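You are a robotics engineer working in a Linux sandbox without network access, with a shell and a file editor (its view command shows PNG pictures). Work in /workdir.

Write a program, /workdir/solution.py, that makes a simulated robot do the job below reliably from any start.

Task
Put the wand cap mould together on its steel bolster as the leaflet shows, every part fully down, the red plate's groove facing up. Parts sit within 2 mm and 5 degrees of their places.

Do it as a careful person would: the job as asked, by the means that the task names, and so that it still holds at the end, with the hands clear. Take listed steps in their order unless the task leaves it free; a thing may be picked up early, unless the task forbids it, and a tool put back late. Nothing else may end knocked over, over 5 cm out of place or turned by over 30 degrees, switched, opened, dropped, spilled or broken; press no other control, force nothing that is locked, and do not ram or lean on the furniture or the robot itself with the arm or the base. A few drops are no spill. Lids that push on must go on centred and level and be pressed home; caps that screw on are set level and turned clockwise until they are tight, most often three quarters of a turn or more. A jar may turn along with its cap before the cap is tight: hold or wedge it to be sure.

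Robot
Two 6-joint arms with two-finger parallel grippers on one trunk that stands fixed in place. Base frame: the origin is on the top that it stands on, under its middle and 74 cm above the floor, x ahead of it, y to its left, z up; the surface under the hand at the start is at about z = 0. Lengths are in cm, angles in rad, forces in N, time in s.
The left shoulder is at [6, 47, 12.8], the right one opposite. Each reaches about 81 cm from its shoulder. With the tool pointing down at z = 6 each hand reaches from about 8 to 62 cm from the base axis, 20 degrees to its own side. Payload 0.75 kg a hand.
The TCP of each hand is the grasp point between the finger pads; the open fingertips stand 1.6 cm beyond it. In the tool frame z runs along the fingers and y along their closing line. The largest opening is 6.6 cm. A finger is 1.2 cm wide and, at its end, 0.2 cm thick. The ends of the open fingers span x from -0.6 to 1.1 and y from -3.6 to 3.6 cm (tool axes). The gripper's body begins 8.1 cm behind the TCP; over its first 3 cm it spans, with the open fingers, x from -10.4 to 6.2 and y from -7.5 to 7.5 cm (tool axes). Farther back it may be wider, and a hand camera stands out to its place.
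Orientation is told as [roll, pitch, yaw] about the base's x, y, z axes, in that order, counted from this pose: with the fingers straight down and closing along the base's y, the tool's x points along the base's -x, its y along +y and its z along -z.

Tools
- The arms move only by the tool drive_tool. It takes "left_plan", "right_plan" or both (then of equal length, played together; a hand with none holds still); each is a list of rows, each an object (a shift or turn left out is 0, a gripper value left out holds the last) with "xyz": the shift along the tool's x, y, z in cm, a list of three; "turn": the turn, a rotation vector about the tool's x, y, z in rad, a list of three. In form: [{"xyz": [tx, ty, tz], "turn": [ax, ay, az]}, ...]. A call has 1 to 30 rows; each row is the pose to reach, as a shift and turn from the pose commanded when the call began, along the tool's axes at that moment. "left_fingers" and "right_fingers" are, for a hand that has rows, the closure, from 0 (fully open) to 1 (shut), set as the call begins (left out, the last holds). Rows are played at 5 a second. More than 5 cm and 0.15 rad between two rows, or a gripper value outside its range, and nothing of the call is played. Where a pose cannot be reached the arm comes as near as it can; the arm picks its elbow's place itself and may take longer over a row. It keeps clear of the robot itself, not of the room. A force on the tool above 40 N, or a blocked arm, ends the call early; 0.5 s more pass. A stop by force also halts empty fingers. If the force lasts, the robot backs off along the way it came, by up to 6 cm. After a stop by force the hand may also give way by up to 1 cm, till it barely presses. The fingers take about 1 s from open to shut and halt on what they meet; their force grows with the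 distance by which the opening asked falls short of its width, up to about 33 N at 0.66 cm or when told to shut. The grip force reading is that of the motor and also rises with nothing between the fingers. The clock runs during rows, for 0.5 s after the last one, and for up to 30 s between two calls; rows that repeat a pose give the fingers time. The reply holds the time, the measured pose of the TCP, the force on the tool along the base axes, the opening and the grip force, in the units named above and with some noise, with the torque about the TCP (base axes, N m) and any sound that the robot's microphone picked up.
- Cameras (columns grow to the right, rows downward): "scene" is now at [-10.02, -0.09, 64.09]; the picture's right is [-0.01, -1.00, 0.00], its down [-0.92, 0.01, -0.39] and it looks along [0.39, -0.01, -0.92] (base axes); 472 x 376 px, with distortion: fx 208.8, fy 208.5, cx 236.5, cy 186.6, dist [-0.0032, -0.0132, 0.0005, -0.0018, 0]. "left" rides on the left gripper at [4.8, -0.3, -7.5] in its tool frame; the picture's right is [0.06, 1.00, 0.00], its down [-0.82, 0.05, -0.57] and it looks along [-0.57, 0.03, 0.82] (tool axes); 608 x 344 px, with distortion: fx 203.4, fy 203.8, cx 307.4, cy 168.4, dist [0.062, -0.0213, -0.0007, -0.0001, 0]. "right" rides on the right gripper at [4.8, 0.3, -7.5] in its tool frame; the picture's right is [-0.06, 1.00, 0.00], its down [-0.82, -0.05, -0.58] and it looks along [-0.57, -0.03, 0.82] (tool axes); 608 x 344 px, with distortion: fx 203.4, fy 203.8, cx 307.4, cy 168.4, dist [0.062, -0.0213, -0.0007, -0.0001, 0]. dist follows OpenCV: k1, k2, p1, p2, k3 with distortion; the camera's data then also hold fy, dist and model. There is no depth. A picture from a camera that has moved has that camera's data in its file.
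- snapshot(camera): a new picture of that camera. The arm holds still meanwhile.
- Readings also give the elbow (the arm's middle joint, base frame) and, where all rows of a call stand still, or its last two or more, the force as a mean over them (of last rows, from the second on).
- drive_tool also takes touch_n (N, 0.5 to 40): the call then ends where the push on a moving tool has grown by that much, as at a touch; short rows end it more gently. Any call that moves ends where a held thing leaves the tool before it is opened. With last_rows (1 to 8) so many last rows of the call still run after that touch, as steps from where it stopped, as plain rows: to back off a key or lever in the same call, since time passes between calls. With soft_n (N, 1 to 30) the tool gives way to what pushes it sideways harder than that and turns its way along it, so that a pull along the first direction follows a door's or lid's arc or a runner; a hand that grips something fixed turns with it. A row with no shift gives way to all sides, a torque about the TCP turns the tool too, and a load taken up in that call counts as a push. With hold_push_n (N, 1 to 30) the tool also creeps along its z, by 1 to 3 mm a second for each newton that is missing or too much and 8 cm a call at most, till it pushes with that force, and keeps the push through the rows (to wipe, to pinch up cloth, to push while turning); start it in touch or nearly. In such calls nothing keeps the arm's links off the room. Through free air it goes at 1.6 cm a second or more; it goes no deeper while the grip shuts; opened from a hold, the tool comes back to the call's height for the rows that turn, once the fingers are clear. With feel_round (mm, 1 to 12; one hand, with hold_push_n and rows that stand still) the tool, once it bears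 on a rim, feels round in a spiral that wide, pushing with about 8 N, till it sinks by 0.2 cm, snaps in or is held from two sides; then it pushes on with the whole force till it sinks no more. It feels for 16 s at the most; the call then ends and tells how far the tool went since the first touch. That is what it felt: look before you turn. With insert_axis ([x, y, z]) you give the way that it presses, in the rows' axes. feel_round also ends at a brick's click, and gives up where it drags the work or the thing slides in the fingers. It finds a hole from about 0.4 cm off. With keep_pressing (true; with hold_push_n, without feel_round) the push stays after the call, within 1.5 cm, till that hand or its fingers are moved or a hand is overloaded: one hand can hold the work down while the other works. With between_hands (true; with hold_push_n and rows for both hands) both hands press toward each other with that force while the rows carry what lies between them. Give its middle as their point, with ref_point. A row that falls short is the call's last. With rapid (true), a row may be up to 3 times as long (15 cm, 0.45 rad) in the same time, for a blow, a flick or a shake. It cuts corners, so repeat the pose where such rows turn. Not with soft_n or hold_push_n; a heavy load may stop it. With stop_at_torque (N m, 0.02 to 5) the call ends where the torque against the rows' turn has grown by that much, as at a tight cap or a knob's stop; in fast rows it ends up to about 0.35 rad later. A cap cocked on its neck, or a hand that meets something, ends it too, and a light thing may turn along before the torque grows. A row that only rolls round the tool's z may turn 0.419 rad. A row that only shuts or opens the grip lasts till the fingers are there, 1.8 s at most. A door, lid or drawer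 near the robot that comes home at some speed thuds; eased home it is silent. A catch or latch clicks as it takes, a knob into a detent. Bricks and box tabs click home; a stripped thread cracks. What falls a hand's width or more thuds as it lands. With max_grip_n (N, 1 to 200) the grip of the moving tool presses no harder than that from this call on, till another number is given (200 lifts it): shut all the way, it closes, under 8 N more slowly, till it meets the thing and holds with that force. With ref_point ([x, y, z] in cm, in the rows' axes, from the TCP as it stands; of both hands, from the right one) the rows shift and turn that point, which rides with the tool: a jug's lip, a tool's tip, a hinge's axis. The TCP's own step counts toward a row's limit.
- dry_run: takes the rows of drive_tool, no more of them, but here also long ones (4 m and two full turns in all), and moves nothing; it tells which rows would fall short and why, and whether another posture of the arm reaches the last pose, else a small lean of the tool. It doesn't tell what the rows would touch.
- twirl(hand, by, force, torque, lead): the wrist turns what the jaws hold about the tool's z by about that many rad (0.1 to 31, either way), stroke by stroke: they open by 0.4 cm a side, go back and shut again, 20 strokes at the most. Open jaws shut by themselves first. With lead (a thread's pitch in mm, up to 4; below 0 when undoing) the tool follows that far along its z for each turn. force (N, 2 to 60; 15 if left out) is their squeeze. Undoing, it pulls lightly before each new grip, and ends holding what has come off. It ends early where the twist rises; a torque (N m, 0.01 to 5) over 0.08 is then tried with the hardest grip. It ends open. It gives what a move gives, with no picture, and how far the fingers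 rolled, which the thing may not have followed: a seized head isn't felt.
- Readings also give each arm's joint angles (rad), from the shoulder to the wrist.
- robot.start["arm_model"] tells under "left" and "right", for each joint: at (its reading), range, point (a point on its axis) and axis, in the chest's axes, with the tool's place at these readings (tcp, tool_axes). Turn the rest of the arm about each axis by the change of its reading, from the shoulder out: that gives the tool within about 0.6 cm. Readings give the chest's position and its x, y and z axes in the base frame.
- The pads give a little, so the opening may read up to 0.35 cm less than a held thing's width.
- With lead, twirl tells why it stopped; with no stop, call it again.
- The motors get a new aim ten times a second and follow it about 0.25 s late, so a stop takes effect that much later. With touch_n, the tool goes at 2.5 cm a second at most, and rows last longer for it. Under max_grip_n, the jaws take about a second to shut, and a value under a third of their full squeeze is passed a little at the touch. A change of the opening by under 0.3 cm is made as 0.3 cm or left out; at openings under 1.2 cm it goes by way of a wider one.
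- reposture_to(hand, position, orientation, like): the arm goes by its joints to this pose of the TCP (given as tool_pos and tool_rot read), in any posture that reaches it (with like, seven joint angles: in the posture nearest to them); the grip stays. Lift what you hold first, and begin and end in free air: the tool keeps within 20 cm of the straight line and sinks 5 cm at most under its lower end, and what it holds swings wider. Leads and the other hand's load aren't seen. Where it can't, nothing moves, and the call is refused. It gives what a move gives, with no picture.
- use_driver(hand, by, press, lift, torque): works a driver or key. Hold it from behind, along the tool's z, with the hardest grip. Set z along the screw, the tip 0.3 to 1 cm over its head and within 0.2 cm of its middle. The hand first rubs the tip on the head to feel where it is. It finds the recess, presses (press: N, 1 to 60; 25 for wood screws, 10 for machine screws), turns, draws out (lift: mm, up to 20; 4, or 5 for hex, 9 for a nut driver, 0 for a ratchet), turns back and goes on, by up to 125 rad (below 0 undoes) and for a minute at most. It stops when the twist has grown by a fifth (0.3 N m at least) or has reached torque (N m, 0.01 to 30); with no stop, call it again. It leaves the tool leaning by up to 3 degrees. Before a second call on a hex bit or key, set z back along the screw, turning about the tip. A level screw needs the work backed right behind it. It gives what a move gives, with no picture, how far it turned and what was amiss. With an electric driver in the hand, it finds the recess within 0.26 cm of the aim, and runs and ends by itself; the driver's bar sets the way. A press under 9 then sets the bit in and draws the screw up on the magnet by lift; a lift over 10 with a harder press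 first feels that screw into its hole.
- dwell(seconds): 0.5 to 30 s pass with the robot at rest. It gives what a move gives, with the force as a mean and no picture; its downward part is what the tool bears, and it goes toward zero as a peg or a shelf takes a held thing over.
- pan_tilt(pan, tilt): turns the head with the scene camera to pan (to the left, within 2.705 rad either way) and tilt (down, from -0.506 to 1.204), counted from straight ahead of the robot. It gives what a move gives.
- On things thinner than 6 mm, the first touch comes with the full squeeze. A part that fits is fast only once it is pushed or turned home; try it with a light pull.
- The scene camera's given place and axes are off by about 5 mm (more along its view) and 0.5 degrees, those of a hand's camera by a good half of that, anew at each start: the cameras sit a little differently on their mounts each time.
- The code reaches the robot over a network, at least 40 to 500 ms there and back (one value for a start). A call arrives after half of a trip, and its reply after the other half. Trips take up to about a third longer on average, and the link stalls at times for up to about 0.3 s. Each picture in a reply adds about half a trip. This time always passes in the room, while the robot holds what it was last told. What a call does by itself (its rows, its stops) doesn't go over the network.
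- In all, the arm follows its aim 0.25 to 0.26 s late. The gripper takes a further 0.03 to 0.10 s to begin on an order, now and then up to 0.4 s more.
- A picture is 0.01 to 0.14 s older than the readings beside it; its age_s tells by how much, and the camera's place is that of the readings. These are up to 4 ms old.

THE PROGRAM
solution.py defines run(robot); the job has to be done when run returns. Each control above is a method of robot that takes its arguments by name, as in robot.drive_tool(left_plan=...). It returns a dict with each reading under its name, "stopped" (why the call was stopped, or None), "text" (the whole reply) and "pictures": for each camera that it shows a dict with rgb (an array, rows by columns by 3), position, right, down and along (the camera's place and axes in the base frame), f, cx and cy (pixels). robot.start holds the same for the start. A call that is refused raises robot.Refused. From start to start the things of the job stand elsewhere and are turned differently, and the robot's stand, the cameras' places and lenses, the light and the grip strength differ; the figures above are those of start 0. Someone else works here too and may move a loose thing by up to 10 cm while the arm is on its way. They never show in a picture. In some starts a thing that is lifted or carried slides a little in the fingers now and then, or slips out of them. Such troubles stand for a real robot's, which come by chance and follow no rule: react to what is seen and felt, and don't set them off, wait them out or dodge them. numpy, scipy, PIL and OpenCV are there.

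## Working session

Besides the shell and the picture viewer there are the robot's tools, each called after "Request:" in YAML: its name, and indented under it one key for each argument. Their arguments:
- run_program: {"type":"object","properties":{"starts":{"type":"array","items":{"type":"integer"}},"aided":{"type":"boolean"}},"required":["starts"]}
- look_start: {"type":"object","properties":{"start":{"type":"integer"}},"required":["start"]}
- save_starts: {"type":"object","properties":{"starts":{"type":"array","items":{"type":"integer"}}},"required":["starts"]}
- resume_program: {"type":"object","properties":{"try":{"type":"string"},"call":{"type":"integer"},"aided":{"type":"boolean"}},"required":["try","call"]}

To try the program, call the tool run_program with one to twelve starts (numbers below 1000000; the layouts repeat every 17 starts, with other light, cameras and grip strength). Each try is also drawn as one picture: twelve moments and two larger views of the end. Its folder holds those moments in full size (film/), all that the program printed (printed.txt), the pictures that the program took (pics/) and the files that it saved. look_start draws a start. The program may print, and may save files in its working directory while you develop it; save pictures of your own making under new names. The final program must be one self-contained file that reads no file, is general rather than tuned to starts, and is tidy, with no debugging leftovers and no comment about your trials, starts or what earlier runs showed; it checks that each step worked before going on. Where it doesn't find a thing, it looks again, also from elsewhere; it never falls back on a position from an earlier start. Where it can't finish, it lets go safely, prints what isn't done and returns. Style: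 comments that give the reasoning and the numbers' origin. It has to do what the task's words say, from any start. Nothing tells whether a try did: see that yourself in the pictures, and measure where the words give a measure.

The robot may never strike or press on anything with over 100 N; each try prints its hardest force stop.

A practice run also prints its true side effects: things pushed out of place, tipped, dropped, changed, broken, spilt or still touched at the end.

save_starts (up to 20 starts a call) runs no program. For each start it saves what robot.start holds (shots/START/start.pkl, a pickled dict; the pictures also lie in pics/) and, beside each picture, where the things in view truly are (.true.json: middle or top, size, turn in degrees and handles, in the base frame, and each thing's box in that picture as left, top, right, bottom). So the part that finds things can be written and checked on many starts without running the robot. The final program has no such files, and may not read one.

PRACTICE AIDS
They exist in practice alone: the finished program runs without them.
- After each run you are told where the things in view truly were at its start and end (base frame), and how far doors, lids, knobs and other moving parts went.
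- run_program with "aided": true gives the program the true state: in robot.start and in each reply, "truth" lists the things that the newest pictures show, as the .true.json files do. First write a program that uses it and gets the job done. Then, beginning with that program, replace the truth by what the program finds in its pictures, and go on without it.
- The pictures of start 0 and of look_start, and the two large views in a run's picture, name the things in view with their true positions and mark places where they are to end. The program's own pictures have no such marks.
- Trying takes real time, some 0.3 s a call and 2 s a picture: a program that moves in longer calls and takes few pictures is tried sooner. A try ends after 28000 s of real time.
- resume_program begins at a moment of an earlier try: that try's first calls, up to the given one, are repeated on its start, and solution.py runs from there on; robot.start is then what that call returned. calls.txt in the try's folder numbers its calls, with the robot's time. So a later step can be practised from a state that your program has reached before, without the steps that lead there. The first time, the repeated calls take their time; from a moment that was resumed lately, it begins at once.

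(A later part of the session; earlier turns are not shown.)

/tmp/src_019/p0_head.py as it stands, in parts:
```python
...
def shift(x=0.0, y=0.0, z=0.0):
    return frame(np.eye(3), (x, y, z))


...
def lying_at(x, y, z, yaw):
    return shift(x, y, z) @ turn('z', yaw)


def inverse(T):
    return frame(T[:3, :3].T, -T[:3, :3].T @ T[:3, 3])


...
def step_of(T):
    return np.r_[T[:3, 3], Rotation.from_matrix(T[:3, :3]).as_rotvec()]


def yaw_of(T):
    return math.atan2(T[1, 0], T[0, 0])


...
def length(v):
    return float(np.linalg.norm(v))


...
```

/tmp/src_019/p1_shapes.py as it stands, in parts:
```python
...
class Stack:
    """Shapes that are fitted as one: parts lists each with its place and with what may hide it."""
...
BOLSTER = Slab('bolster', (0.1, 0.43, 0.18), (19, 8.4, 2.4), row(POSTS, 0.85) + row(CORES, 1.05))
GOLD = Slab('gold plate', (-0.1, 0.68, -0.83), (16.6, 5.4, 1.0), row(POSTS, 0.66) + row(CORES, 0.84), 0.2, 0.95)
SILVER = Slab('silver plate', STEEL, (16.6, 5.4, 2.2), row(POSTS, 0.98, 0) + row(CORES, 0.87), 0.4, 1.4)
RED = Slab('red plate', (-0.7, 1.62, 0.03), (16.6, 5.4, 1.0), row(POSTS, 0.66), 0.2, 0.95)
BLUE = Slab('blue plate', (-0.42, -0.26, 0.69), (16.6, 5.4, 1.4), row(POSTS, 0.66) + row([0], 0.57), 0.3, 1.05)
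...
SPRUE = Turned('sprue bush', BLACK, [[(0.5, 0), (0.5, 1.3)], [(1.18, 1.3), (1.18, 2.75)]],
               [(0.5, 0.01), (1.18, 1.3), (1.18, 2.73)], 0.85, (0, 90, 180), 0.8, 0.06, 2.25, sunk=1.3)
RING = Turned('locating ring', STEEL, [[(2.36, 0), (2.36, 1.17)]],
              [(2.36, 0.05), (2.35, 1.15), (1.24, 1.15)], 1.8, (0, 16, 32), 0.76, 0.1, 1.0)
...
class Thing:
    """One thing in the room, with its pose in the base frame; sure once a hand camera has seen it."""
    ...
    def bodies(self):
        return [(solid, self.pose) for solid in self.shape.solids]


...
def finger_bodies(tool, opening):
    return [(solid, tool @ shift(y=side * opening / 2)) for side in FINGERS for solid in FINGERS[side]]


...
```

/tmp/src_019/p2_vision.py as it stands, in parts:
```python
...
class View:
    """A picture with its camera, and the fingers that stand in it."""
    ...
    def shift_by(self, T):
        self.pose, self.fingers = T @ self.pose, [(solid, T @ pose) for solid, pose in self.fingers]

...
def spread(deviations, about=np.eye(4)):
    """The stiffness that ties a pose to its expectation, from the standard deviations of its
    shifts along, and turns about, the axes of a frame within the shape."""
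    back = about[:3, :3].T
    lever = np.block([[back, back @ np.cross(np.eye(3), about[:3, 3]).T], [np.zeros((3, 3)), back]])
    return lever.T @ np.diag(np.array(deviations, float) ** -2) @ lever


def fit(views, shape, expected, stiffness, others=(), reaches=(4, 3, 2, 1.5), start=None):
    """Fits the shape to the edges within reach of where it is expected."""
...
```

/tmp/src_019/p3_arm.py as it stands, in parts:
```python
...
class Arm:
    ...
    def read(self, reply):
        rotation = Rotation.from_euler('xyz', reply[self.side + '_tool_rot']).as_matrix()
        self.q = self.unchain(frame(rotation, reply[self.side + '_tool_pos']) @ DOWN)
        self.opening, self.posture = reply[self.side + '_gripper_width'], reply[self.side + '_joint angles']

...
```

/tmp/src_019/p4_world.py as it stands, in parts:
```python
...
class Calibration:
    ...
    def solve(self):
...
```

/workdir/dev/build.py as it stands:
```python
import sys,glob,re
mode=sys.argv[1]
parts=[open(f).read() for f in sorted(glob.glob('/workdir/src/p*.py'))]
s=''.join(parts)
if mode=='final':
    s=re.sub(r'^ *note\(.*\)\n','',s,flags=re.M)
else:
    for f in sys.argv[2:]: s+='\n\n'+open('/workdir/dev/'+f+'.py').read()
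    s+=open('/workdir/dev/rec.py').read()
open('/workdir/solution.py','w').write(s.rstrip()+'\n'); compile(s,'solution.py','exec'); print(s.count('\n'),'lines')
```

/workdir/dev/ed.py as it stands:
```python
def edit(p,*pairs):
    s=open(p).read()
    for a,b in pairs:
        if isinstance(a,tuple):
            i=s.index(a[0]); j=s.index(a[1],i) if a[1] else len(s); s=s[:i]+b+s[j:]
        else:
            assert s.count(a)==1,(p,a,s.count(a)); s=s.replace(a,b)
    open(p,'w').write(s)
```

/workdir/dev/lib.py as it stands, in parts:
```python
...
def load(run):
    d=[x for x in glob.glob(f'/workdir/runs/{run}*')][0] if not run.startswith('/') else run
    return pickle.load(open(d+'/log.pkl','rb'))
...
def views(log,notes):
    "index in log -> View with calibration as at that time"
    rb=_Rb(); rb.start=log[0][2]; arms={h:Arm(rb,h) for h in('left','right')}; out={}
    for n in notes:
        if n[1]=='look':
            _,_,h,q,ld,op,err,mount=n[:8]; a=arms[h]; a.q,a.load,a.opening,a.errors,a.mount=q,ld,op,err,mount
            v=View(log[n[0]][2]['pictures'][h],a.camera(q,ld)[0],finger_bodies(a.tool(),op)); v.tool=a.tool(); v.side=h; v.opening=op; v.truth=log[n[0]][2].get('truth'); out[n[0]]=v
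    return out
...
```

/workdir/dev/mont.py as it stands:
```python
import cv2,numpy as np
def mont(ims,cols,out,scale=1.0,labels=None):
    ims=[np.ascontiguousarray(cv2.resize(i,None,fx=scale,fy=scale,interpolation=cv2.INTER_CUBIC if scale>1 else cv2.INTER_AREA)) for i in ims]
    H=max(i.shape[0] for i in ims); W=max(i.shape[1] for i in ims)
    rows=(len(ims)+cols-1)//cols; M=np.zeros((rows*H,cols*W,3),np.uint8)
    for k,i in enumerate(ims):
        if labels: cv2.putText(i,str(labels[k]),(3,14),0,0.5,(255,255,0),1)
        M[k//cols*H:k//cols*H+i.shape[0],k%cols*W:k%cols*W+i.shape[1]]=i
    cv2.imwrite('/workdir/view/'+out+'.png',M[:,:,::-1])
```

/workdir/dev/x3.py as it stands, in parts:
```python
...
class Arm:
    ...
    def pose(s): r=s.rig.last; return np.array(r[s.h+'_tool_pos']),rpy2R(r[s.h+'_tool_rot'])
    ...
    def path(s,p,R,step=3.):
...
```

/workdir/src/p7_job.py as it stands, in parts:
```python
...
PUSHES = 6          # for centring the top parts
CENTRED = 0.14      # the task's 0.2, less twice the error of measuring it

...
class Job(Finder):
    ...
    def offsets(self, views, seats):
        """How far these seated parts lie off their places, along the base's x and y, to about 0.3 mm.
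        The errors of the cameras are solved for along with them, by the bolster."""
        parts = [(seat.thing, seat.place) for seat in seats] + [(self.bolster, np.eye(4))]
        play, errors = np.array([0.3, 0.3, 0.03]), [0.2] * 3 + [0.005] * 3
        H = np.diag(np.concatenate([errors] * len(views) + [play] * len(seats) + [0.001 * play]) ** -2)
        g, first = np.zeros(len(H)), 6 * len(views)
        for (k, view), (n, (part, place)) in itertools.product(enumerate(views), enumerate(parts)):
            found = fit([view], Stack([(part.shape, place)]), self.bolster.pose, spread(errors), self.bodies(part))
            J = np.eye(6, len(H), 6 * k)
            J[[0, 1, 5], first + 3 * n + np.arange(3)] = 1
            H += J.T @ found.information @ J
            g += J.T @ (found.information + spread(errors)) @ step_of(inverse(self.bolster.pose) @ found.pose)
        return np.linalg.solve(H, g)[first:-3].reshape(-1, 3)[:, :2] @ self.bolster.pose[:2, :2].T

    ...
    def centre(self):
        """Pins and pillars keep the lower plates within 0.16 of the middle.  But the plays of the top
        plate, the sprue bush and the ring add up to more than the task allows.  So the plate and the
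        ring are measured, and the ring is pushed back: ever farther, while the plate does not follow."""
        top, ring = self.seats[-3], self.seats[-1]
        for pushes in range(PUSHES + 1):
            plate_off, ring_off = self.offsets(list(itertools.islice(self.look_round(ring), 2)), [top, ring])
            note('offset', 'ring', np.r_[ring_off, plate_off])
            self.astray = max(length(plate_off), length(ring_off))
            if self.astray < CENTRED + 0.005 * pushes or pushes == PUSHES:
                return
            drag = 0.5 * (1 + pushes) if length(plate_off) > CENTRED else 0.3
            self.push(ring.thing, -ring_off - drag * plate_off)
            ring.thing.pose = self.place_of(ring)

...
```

Request:
run_program:
  starts: [40,42,48,43]
  aided: true

```text
start 40: the program ran to its end; ended at 1584 s after 931 calls; force stops 0; side effects: none; picture: runs/020_start40/film.png
truly, at the start (base frame, cm): mould bolster middle [31.8, 2.5, 1.2], turned -72.0 degrees; gold stripper plate middle [34.8, 35.9, 2.1], turned 0.0 degrees; silver cavity plate middle [34.8, 18.9, 2.7], turned 0.0 degrees; red runner plate middle [34.8, 44.4, 2.1], turned 0.0 degrees; blue top plate middle [34.8, 27.4, 2.3], turned 0.0 degrees; core pin middle [42.5, -8.1, 2.3], turned -170.0 degrees; core pin middle [41.6, -42.9, 2.3], turned 121.0 degrees; core pin middle [15.9, -22.3, 2.3], turned -127.0 degrees; core pin middle [15.9, -32.7, 2.3], turned -112.0 degrees; guide pillar middle [36.8, -14.5, 4.1], turned -90.0 degrees; guide bush middle [36.8, -24.9, 1.7], turned -90.0 degrees; guide pillar middle [36.8, -19.7, 4.1], turned -90.0 degrees; guide bush middle [16.0, -2.3, 1.1], turned -93.0 degrees; sprue bush middle [21.8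, -22.1, 1.4], turned 19.0 degrees; locating ring middle [45.9, -31.4, 1.0], turned 108.0 degrees; core rack middle [33.8, -25.3, 0.7], turned -90.0 degrees
truly, at the end (base frame, cm): mould bolster middle [31.8, 2.5, 1.2], turned -72.0 degrees; gold stripper plate middle [31.8, 2.5, 2.9], turned 108.0 degrees; silver cavity plate middle [31.8, 2.5, 4.5], turned 109.0 degrees; red runner plate middle [31.7, 2.4, 6.1], turned 108.0 degrees; blue top plate middle [31.7, 2.5, 7.3], turned 108.0 degrees; guide pillar middle [29.6, 8.9, 4.3], turned 80.0 degrees; guide pillar middle [33.9, -4.0, 4.3], turned 18.0 degrees; sprue bush middle [31.8, 2.5, 8.1], turned -176.0 degrees; locating ring middle [31.8, 2.5, 8.6], turned 159.0 degrees; blue hose plug middle [47.1, 50.2, 0.7], turned 180.0 degrees; black hose plug middle [47.0, -45.3, 0.7], turned 0.0 degrees; plate board middle [34.8, 31.7, 0.8], turned -90.0 degrees; black hose plug middle [51.5, -45.7, 0.7], turned 0.0 degrees; blue hose plug middle [51.5, 50.2, 0.7], turned -180.0 degrees; blue air hose middle [49.3, 39.0, 0.4]; core rack middle [33.8, -25.3, 0.7], turned -90.0 degrees
locating ring: the right arm was stopped: stopped in row 8 (right hand): the held thing left the tool; the commanded pose is now the measured one
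The mould is assembled.
real 1145 s, cpu 152 s

start 42: the program ran to its end; ended at 1465 s after 867 calls; force stops 0; side effects: none; picture: runs/020_start42/film.png
truly, at the start (base frame, cm): mould bolster middle [31.8, 0.4, 1.2], turned -88.0 degrees; gold stripper plate middle [34.8, 36.0, 2.1], turned 0.0 degrees; silver cavity plate middle [34.8, 19.0, 2.7], turned 0.0 degrees; red runner plate middle [34.8, 44.5, 2.1], turned 0.0 degrees; blue top plate middle [34.8, 27.5, 2.3], turned 0.0 degrees; core pin middle [17.6, -2.9, 2.3], turned 161.0 degrees; core pin middle [45.6, -18.9, 2.3], turned -92.0 degrees; core pin middle [7.8, -22.9, 2.3], turned -63.0 degrees; core pin middle [6.3, -30.5, 2.3], turned -66.0 degrees; guide pillar middle [36.8, -14.5, 4.1], turned -90.0 degrees; guide bush middle [36.8, -24.9, 1.7], turned -90.0 degrees; guide pillar middle [36.8, -19.7, 4.1], turned -90.0 degrees; guide bush middle [29.7, -47.3, 1.1], turned 42.0 degrees; sprue bush middle [12.7, -20.9, 1.4], turned -65.0 degrees; locating ring middle [40.8, -31.7, 1.7], turned -168.0 degrees; core rack middle [33.8, -25.3, 0.7], turned -90.0 degrees
truly, at the end (base frame, cm): mould bolster middle [31.8, 0.4, 1.2], turned -88.0 degrees; gold stripper plate middle [31.8, 0.4, 2.9], turned 92.0 degrees; silver cavity plate middle [31.8, 0.4, 4.5], turned 92.0 degrees; red runner plate middle [31.8, 0.4, 6.1], turned 92.0 degrees; blue top plate middle [31.9, 0.4, 7.3], turned 92.0 degrees; guide pillar middle [31.6, 7.2, 4.3], turned -167.0 degrees; guide pillar middle [32.0, -6.4, 4.3], turned -16.0 degrees; sprue bush middle [31.9, 0.4, 8.1], turned -153.0 degrees; locating ring middle [31.8, 0.4, 8.6], turned -113.0 degrees; blue hose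 plug middle [47.1, 50.2, 0.7], turned 180.0 degrees; plate board middle [34.8, 31.7, 0.8], turned -90.0 degrees; blue hose plug middle [51.5, 50.2, 0.7], turned -180.0 degrees; black hose plug middle [47.1, -45.7, 0.7], turned 0.0 degrees; blue air hose middle [49.3, 39.1, 0.4]; blue hose plug middle [55.6, 50.2, 0.7], turned 180.0 degrees; black hose plug middle [51.5, -45.7, 0.7], turned 0.0 degrees
The mould is assembled.
real 1084 s, cpu 138 s

start 48: the program ran to its end; ended at 1710 s after 888 calls; force stops 0; side effects: none; picture: runs/020_start48/film.png
truly, at the start (base frame, cm): mould bolster middle [30.5, 2.5, 1.2], turned -88.0 degrees; gold stripper plate middle [33.4, 36.1, 2.1], turned 0.0 degrees; silver cavity plate middle [33.5, 19.1, 2.7], turned 0.0 degrees; red runner plate middle [33.4, 44.6, 2.1], turned 0.0 degrees; blue top plate middle [33.5, 27.6, 2.3], turned 0.0 degrees; core pin middle [13.8, -1.5, 2.3], turned -139.0 degrees; core pin middle [22.6, -5.7, 2.3], turned 144.0 degrees; core pin middle [21.2, -22.8, 2.3], turned 101.0 degrees; core pin middle [22.2, -29.8, 2.3], turned -4.0 degrees; guide pillar middle [36.8, -14.5, 4.1], turned -90.0 degrees; guide bush middle [36.8, -24.9, 1.7], turned -90.0 degrees; guide pillar middle [36.8, -19.7, 4.1], turned -90.0 degrees; guide bush middle [46.1, -21.2, 1.1], turned -84.0 degrees; sprue bush middle [14.9, -30.2, 1.4], turned 41.0 degrees; locating ring middle [45.7, -34.0, 1.0], turned -106.0 degrees; core rack middle [33.8, -25.3, 0.7], turned -90.0 degrees
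truly, at the end (base frame, cm): mould bolster middle [30.5, 2.5, 1.2], turned -88.0 degrees; gold stripper plate middle [30.4, 2.5, 2.9], turned 92.0 degrees; silver cavity plate middle [30.4, 2.5, 4.5], turned 92.0 degrees; red runner plate middle [30.4, 2.5, 6.1], turned 92.0 degrees; blue top plate middle [30.4, 2.5, 7.3], turned 92.0 degrees; guide pillar middle [30.2, 9.3, 4.3], turned 76.0 degrees; guide pillar middle [30.7, -4.3, 4.3], turned -150.0 degrees; sprue bush middle [30.4, 2.5, 8.1], turned -112.0 degrees; locating ring middle [30.4, 2.6, 8.6], turned -20.0 degrees; blue hose plug middle [47.1, 50.2, 0.7], turned 180.0 degrees; black hose plug middle [47.1, -45.7, 0.7], turned 0.0 degrees; plate board middle [33.5, 31.8, 0.8], turned -90.0 degrees; blue hose plug middle [51.5, 50.2, 0.7], turned -180.0 degrees; black hose plug middle [51.5, -45.7, 0.7], turned 0.0 degrees; blue air hose middle [49.3, 39.1, 0.4]; core rack middle [33.8, -25.2, 0.7], turned -90.0 degrees
The mould is assembled.
real 1206 s, cpu 151 s

start 43: the program ran to its end; ended at 1404 s after 847 calls; force stops 0; side effects: none; picture: runs/020_start43/film.png
truly, at the start (base frame, cm): mould bolster middle [25.8, 1.6, 1.2], turned -84.0 degrees; gold stripper plate middle [29.8, 36.0, 2.1], turned 0.0 degrees; silver cavity plate middle [36.8, 9.2, 2.0], turned 95.0 degrees; red runner plate middle [29.8, 44.5, 2.1], turned 0.0 degrees; blue top plate middle [29.8, 27.5, 2.3], turned 0.0 degrees; core pin middle [47.7, -24.3, 2.3], turned 153.0 degrees; core pin middle [41.0, -20.4, 2.3], turned 170.0 degrees; core pin middle [10.6, -23.8, 2.3], turned -70.0 degrees; core pin middle [20.2, -22.0, 2.3], turned 116.0 degrees; guide pillar middle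 [31.8, -14.5, 4.1], turned -90.0 degrees; guide bush middle [31.8, -24.9, 1.7], turned -90.0 degrees; guide pillar middle [31.8, -19.7, 4.1], turned -90.0 degrees; guide bush middle [25.7, -43.8, 1.1], turned -21.0 degrees; sprue bush middle [14.5, -32.4, 1.4], turned -44.0 degrees; locating ring middle [35.3, -40.2, 1.5], turned 158.0 degrees; mould leaflet middle [55.6, 0.5, 13.3], turned -86.0 degrees
truly, at the end (base frame, cm): mould bolster middle [25.8, 1.6, 1.2], turned -84.0 degrees; gold stripper plate middle [25.8, 1.5, 2.9], turned 96.0 degrees; silver cavity plate middle [25.7, 1.5, 4.5], turned 96.0 degrees; red runner plate middle [25.7, 1.4, 6.1], turned 96.0 degrees; blue top plate middle [25.8, 1.4, 7.3], turned 96.0 degrees; guide pillar middle [25.0, 8.2, 4.3], turned 143.0 degrees; guide pillar middle [26.5, -5.3, 4.3], turned -84.0 degrees; sprue bush middle [25.8, 1.5, 8.1], turned -159.0 degrees; locating ring middle [25.7, 1.5, 8.6], turned -54.0 degrees; blue hose plug middle [42.1, 50.2, 0.7], turned 180.0 degrees; black hose plug middle [42.1, -45.7, 0.7], turned 0.0 degrees; blue hose plug middle [46.5, 50.2, 0.7], turned -180.0 degrees; plate board middle [29.8, 31.7, 0.8], turned -90.0 degrees; black hose plug middle [46.5, -45.7, 0.7], turned 0.0 degrees; blue air hose middle [44.3, 39.0, 0.4]; blue hose plug middle [50.6, 50.2, 0.7], turned 180.0 degrees
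The mould is assembled.
real 1030 s, cpu 125 s
```

```bash
cd /workdir && cat > dev/an45.py <<'E'
exec(open('/workdir/dev/lib.py').read())
c=lambda v:'(%d,%d)'%tuple(np.round(100*np.array(v)))
for d in sorted(glob.glob('/workdir/runs/'+sys.argv[1]+'*')):
    if not os.path.exists(d+'/log.pkl'): continue
    log,notes=load(d); print('==',os.path.basename(d))
    for n in notes:
        if n[1]=='upset': print('  upset')
        if n[1]=='offset':
            T={t['name'][:4]:np.array(t['centre'][:2]) for t in log[n[0]][2].get('truth') or () if t['name'][:8] in('mould bo','locating','blue top')}
            print(n[0],'ring',c(n[3][:2]),'plate',c(n[3][2:]),'max %d'%(100*max(length(n[3][:2]),length(n[3][2:]))),' truth',*( [c(T['loca']-T['moul']),c(T['blue']-T['moul'])] if len(T)==3 else []))
        if n[1]=='pushed': print('      push',c(n[2]),'beyond %.2f open %.2f'%n[3:5],'yield',c(n[5][:2]))
E
OMP_NUM_THREADS=1 python dev/an45.py 020; OMP_NUM_THREADS=1 python dev/odd.py 020 | grep -v offset
```

```text
== 020_start40
793 ring (9,-5) plate (10,2) max 10  truth (10,0) (10,0)
  upset
      push (-40,-21) beyond 0.04 open 4.81 yield (10,-3)
819 ring (-12,-13) plate (-8,-12) max 17  truth (-20,-10) (-10,-10)
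      push (16,19) beyond 0.35 open 5.43 yield (-4,-11)
840 ring (3,4) plate (-3,-3) max 4  truth (0,0) (-10,0)
  upset
      push (-34,-30) beyond 0.07 open 4.92 yield (13,1)
863 ring (-14,-11) plate (-9,-10) max 17  truth (-20,-10) (-10,-10)
      push (16,14) beyond 0.34 open 5.41 yield (-4,-9)
885 ring (5,-2) plate (-4,-7) max 8  truth (0,0) (-10,-10)
  upset
      push (-24,-38) beyond 0.17 open 5.13 yield (19,6)
906 ring (-8,-17) plate (-8,-13) max 19  truth (-10,-20) (-10,-10)
      push (12,24) beyond 0.35 open 5.43 yield (-8,-9)
927 ring (6,1) plate (-3,-4) max 5  truth (0,0) (-10,0)
== 020_start42
773 ring (4,5) plate (10,8) max 12  truth (0,10) (10,10)
  upset
      push (-42,16) beyond 0.10 open 4.91 yield (29,-19)
795 ring (-5,12) plate (1,11) max 12  truth (-10,10) (0,10)
  upset
      push (-26,-37) beyond 0.17 open 5.12 yield (25,7)
819 ring (-4,-11) plate (-2,-6) max 11  truth (-10,-10) (0,-10)
  upset
      push (36,28) beyond 0.14 open 5.02 yield (-23,-4)
844 ring (15,8) plate (8,4) max 16  truth (10,0) (10,0)
      push (-17,-9) beyond 0.29 open 5.30 yield (14,-7)
863 ring (5,0) plate (7,1) max 7  truth (0,0) (10,0)
== 020_start43
709 ring (-12,1) plate (-9,4) max 12  truth (-20,0) (-20,0)
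  upset
      push (43,-12) beyond 0.08 open 4.90 yield (-10,5)
730 ring (10,3) plate (3,3) max 10  truth (0,0) (-10,0)
  upset
      push (-17,-42) beyond 0.38 open 5.52 yield (15,13)
750 ring (-6,-16) plate (-6,-11) max 16  truth (-20,-20) (-20,-20)
      push (8,19) beyond 0.21 open 5.15 yield (8,-6)
775 ring (-5,-4) plate (-13,-8) max 15  truth (-10,-10) (-20,-20)
      push (19,13) beyond 0.20 open 5.15 yield (-12,7)
797 ring (-1,-2) plate (-11,-7) max 13  truth (-10,-10) (-10,-10)
  upset
      push (10,-44) beyond 0.06 open 4.97 yield (6,13)
819 ring (4,-20) plate (-3,-15) max 20  truth (0,-30) (0,-20)
      push (-3,27) beyond 0.29 open 5.24 yield (22,-1)
842 ring (-1,-3) plate (-2,-14) max 14  truth (-10,-10) (0,-20)
== 020_start48
733 ring (8,12) plate (11,14) max 17  truth (0,20) (0,20)
      push (-13,-19) beyond 0.33 open 5.40 yield (9,5)
758 ring (0,-1) plate (4,5) max 6  truth (-10,0) (-10,10)
  upset
      push (-38,-24) beyond 0.18 open 5.13 yield (32,13)
780 ring (-10,-8) plate (-6,-2) max 12  truth (-20,-10) (-20,0)
  upset
      push (7,-45) beyond 0.07 open 4.98 yield (8,12)
800 ring (3,-22) plate (0,-16) max 21  truth (-10,-20) (-10,-20)
      push (-3,29) beyond 0.29 open 5.28 yield (3,2)
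821 ring (2,15) plate (0,9) max 15  truth (-10,20) (-10,10)
      push (-2,-18) beyond 0.25 open 5.21 yield (-1,9)
842 ring (2,2) plate (-1,10) max 9  truth (-10,0) (-10,10)
  upset
      push (-26,-37) beyond 0.19 open 5.09 yield (22,14)
863 ring (-9,-15) plate (-9,-10) max 17  truth (-20,-20) (-20,-10)
      push (12,17) beyond 0.21 open 5.09 yield (-4,0)
884 ring (6,6) plate (0,1) max 8  truth (-10,10) (-10,0)
== 020_start40 932
508 mould 0.96 [-0.02 -0.    0.07 -1.2   0.2   0.1 ] 388
524 seat bush [0.17 0.1  0.06 0.05 0.01 0.01 0.01 0.01 0.  ]
544 mould 0.76 [ 0.07  0.05  0.02 -0.9  -0.    0.1 ] 152
547 mould 0.69 [ 0.05  0.04 -0.04 -1.1   0.3  -0.  ] 309
567 mould 0.84 [ 0.04  0.02  0.   -1.    0.3  -0.1 ] 321
626 mould 0.96 [-0.   -0.07 -0.32 -0.    0.1  -0.1 ] 126
687 mould 0.75 [-0.03 -0.1   0.35  0.1  -0.2   0.1 ] 93
726 TROUBLE the right arm was stopped: stopped in row 8 (right hand): the held thing left the tool; the commanded pose is 
765 grip locating ring 0.54 [ 0.04  0.04  0.07 -0.2   0.3   0.1 ]
851 reached [-0.    0.03 -0.32]
  max force 436: 33  views in survey 82
== 020_start42 868
130 reached [ 0.02  0.05 -0.31]
263 reached [-0.07 -0.07 -0.21]
359 grip core pin 0.43 [ 0.23  0.04 -0.    0.2   0.1   0.1 ]
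703 lowered sprue bush h 0.97 end 0.22 tilt 1 [-0.17  0.07  1.  ]
743 grip locating ring 0.52 [ 0.06  0.02 -0.04 -0.1  -2.7   0.  ]
  max force 665: 30  views in survey 69
== 020_start43 848
139 reached [ 0.09  0.   -0.22]
441 mould 0.82 [ 0.08  0.08  0.27  0.2  -0.3   0.1 ] 186
462 mould 0.92 [-0.01  0.01  0.04  0.9  -0.1   0.1 ] 393
498 mould 0.96 [-0.05  0.01 -0.12  0.9  -0.1  -0.1 ] 161
  max force 144: 30  views in survey 39
== 020_start48 889
605 seat red plate 0.86 [-0.15  0.05  0.   -7.8  -0.7  -0.3 ] 0.89
  max force 160: 34  views in survey 58
```

```bash
cd /workdir && cat > dev/an46.py <<'E'
exec(open('/workdir/dev/lib.py').read())
c=lambda v:'(%4.1f,%4.1f)'%tuple(100*np.array(v))
DATA=[]
for d in sorted(glob.glob('/workdir/runs/019*')+glob.glob('/workdir/runs/02*')):
    if not os.path.exists(d+'/log.pkl'): continue
    log,notes=load(d); V=None; R=[]
    for k,n in enumerate(notes):
        if n[1]=='offset' and 'ring' in n[2]:
            V=V or views(log,notes)
            tr=log[n[0]][2].get('truth')
            if not tr: continue
            get=lambda s:[np.array(t['centre'][:2]) for t in tr if t['name'].startswith(s)]
            inner=get('core pin')+get('gold')+get('mould bol')*2
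            if len(inner)!=7 or not get('locat') or not get('blue top'): continue
            B=np.mean(inner,0)
            ms=[m for m in notes[:k] if m[1]=='fit' and m[2]=='mould'][-2:]
            Rb=ms[-1][4][:2,:2]
            est=n[3].reshape(2,2) if n[2]=='ring' else n[3].reshape(2,2)@Rb.T
            R.append(np.r_[get('locat')[0]-B-est[0],get('blue top')[0]-B-est[1]])
            cams=[(V[m[0]].pose[:3,3]-m[4][:3,3]).round(1) for m in ms]; side=V[ms[0][0]].side
            DATA.append((d,[(V[m[0]].picture,V[m[0]].pose,V[m[0]].tool,m[4]) for m in ms],get('locat')[0]-B,get('blue top')[0]-B))
    if R: print(os.path.basename(d),len(R),'truth-est ring',c(np.mean(R,0)[:2]),'plate',c(np.mean(R,0)[2:]),side,*cams)
pickle.dump(DATA,open('/tmp/offs.pkl','wb'))
E
OMP_NUM_THREADS=1 python dev/an46.py; OMP_NUM_THREADS=1 python dev/show.py 020_start48 full 755 758
```

```text
019_start36 2 truth-est ring (-1.1, 2.9) plate (-1.8, 0.8) left [-0.8 -7.8 26.4] [-1.9  9.4 25.7]
019_start38 3 truth-est ring (-1.9, 1.2) plate (-0.7,-0.1) right [-1.7 -9.3 25.5] [-11.4  -3.5  24.1]
019_start43 4 truth-est ring (-1.1,-5.5) plate ( 0.0,-2.3) left [ 1.9 -7.6 26.5] [ 4.9  9.4 24.7]
019_start45 3 truth-est ring (-9.1, 1.5) plate (-5.2, 3.3) right [-1.   8.6 26.3] [  1.5 -10.1  25.1]
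019_start47 1 truth-est ring (-13.3,-4.5) plate (-8.9, 2.0) right [-0.   3.7 27.7] [ 1.5 -9.5 25.7]
019_start49 5 truth-est ring (-0.9,-0.7) plate (-1.4,-0.3) left [ 4.9  9.  25.1] [-11.2  -4.6  24.1]
019_start50 2 truth-est ring (-4.4, 7.9) plate (-0.6, 3.0) left [-11.1  -4.6  24.1] [ 1.4  9.5 25.6]
020_start40 7 truth-est ring (-4.0,-0.9) plate (-3.5,-0.3) left [ 2.1 -7.6 26.3] [-1.8  9.3 25.8]
020_start42 5 truth-est ring (-6.4,-0.9) plate (-0.3,-1.6) left [-1.  -7.7 26.8] [-2.   9.4 25.5]
020_start43 7 truth-est ring (-4.5,-3.6) plate (-1.7,-4.0) left [ 6.2 -4.4 26.3] [ 1.6 10.3 25.2]
020_start48 8 truth-est ring (-7.5,-1.2) plate (-7.1,-1.4) left [-0.6 -7.8 26.6] [ 1.3  9.5 25.7]
```

View /workdir/view/a.png

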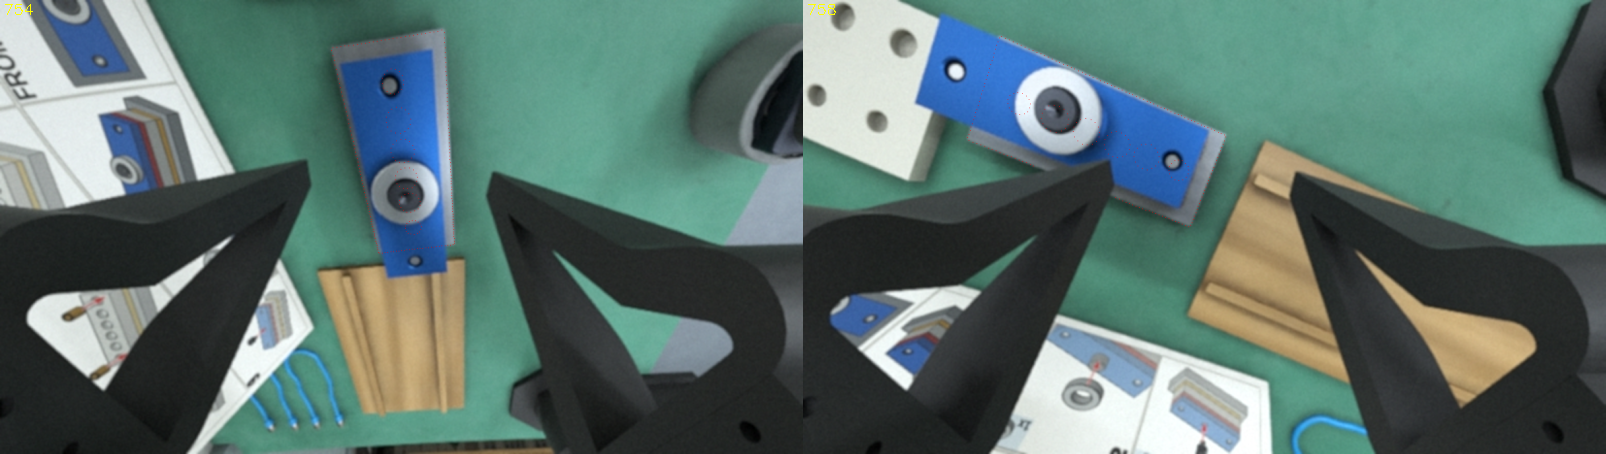

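```bash
cd /workdir && cat > dev/an47.py <<'E'
exec(open('/workdir/dev/lib.py').read())
import collections,copy
DATA=pickle.load(open('/tmp/offs.pkl','rb'))
TOP=copy.copy(RING); TOP.rims=RING.rims[RING.rims[:,2]>1]; TOP.walls=[]; TOP.parts=[(TOP,)+RING.parts[0][1:]]
def est(vs,ringshape,mode,tilt=0.005):
    B=vs[0][3]; B=lying_at(*B[:2,3],0,yaw_of(B)); views=[]
    for pic,pose,tool,m in vs:
        v=View(pic,pose,finger_bodies(tool,6.6)); v.shift_by(B@inverse(m)); views.append(v)
        if mode=='srgb': v.log=cv2.GaussianBlur(v.rgb.astype(np.float32)/140,(0,0),0.7)
        if mode=='lin': v.log=cv2.GaussianBlur((v.rgb.astype(np.float32)/255)**2.2*1.6,(0,0),0.7)
    th={s:Thing(s,B@shift(z=z)) for s,z in((BOLSTER,0),(GOLD,2.4),(SILVER,3.4),(RED,5.6),(BLUE,6.6),(SPRUE,6.7),(RING,8.0))}
    parts=[(BLUE,BLUE,shift(z=6.6)),(RING,ringshape,shift(z=8)),(BOLSTER,BOLSTER,np.eye(4))]
    play, errors = np.array([0.3, 0.3, 0.03]), [0.2] * 3 + [tilt] * 3
    H = np.diag(np.concatenate([errors] * len(views) + [play] * 2 + [0.001 * play]) ** -2); g, first = np.zeros(len(H)), 6 * len(views)
    for (k, view), (n, (key,shape, place)) in itertools.product(enumerate(views), enumerate(parts)):
        found = fit([view], Stack([(shape, place)]), B, spread(errors), [b for s,t in th.items() if s is not key for b in t.bodies()])
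        J = np.eye(6, len(H), 6 * k); J[[0, 1, 5], first + 3 * n + np.arange(3)] = 1
        H += J.T @ found.information @ J
        g += J.T @ (found.information + spread(errors)) @ step_of(inverse(B) @ found.pose)
    return np.linalg.solve(H, g)[first:-3].reshape(-1, 3)[:, :2] @ B[:2, :2].T
for name,sh,mode,tilt in(('now',RING,'log',.005),('top',TOP,'log',.005),('top srgb',TOP,'srgb',.005),('top lin',TOP,'lin',.005),('top log t2',TOP,'log',.002),('top log t10',TOP,'log',.01)):
    R=collections.defaultdict(list)
    for d,vs,r,b in DATA:
        e=est(vs,sh,mode,tilt); R[d].append(np.r_[r-e[1],b-e[0]])
    M=np.array([np.mean(v,0) for v in R.values()]); w=np.array([1/(1+1/len(v)) for v in R.values()])
    mu=np.average(M,0,w); print('%-12s'%name,'bias',(100*mu).round(1),'sd',(100*np.sqrt(np.average((M-mu)**2,0,w))).round(1),'within',(100*np.vstack([np.array(v)-np.mean(v,0) for v in R.values()]).std(0)).round(1))
E
OMP_NUM_THREADS=1 python dev/an47.py
```

```text
now          bias [-4.6 -0.3 -2.6 -0.2] sd [3.5 3.6 2.7 2.2] within [2.5 4.  3.6 2.6]
top          bias [-4.  -0.6 -2.7 -0.3] sd [3.7 4.  2.7 2.2] within [2.4 4.2 3.6 2.6]
top srgb     bias [-4.1 -0.3 -2.3 -0.7] sd [3.8 3.9 2.3 1.9] within [2.3 4.2 3.2 2.5]
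top lin      bias [-4.1  0.1 -1.5 -1.1] sd [4.1 4.  2.1 1.7] within [2.3 3.4 3.3 2.8]
top log t2   bias [-4.6 -1.1 -3.1 -0.5] sd [3.6 3.8 2.7 2.2] within [2.3 4.  3.4 2.6]
top log t10  bias [-3.2  0.2 -2.   0.1] sd [3.6 4.4 2.6 2.4] within [2.7 4.8 3.9 2.7]
```

```bash
cd /workdir && cat > /tmp/e3.py <<'E'
exec(open('/workdir/dev/ed.py').read())
edit('/workdir/src/p7_job.py',
("CENTRED = 0.14      # the task's 0.2, less twice the error of measuring it","CENTRED = 0.11      # the task's 0.2, less twice the error of measuring it"),
("CENTRED + 0.005 * pushes","CENTRED + 0.01 * pushes"),
("to about 0.3 mm.\n        The errors","to about 0.4 mm.\n        The errors"))
E
python /tmp/e3.py && python dev/build.py dev && rm -rf /tmp/src_021 && cp -r src /tmp/src_021 && df -h /workdir | tail -1 && du -sh runs
```

```text
2014 lines
/dev/vda        252G  6.6G   75G   9% /
4.7G	runs
```

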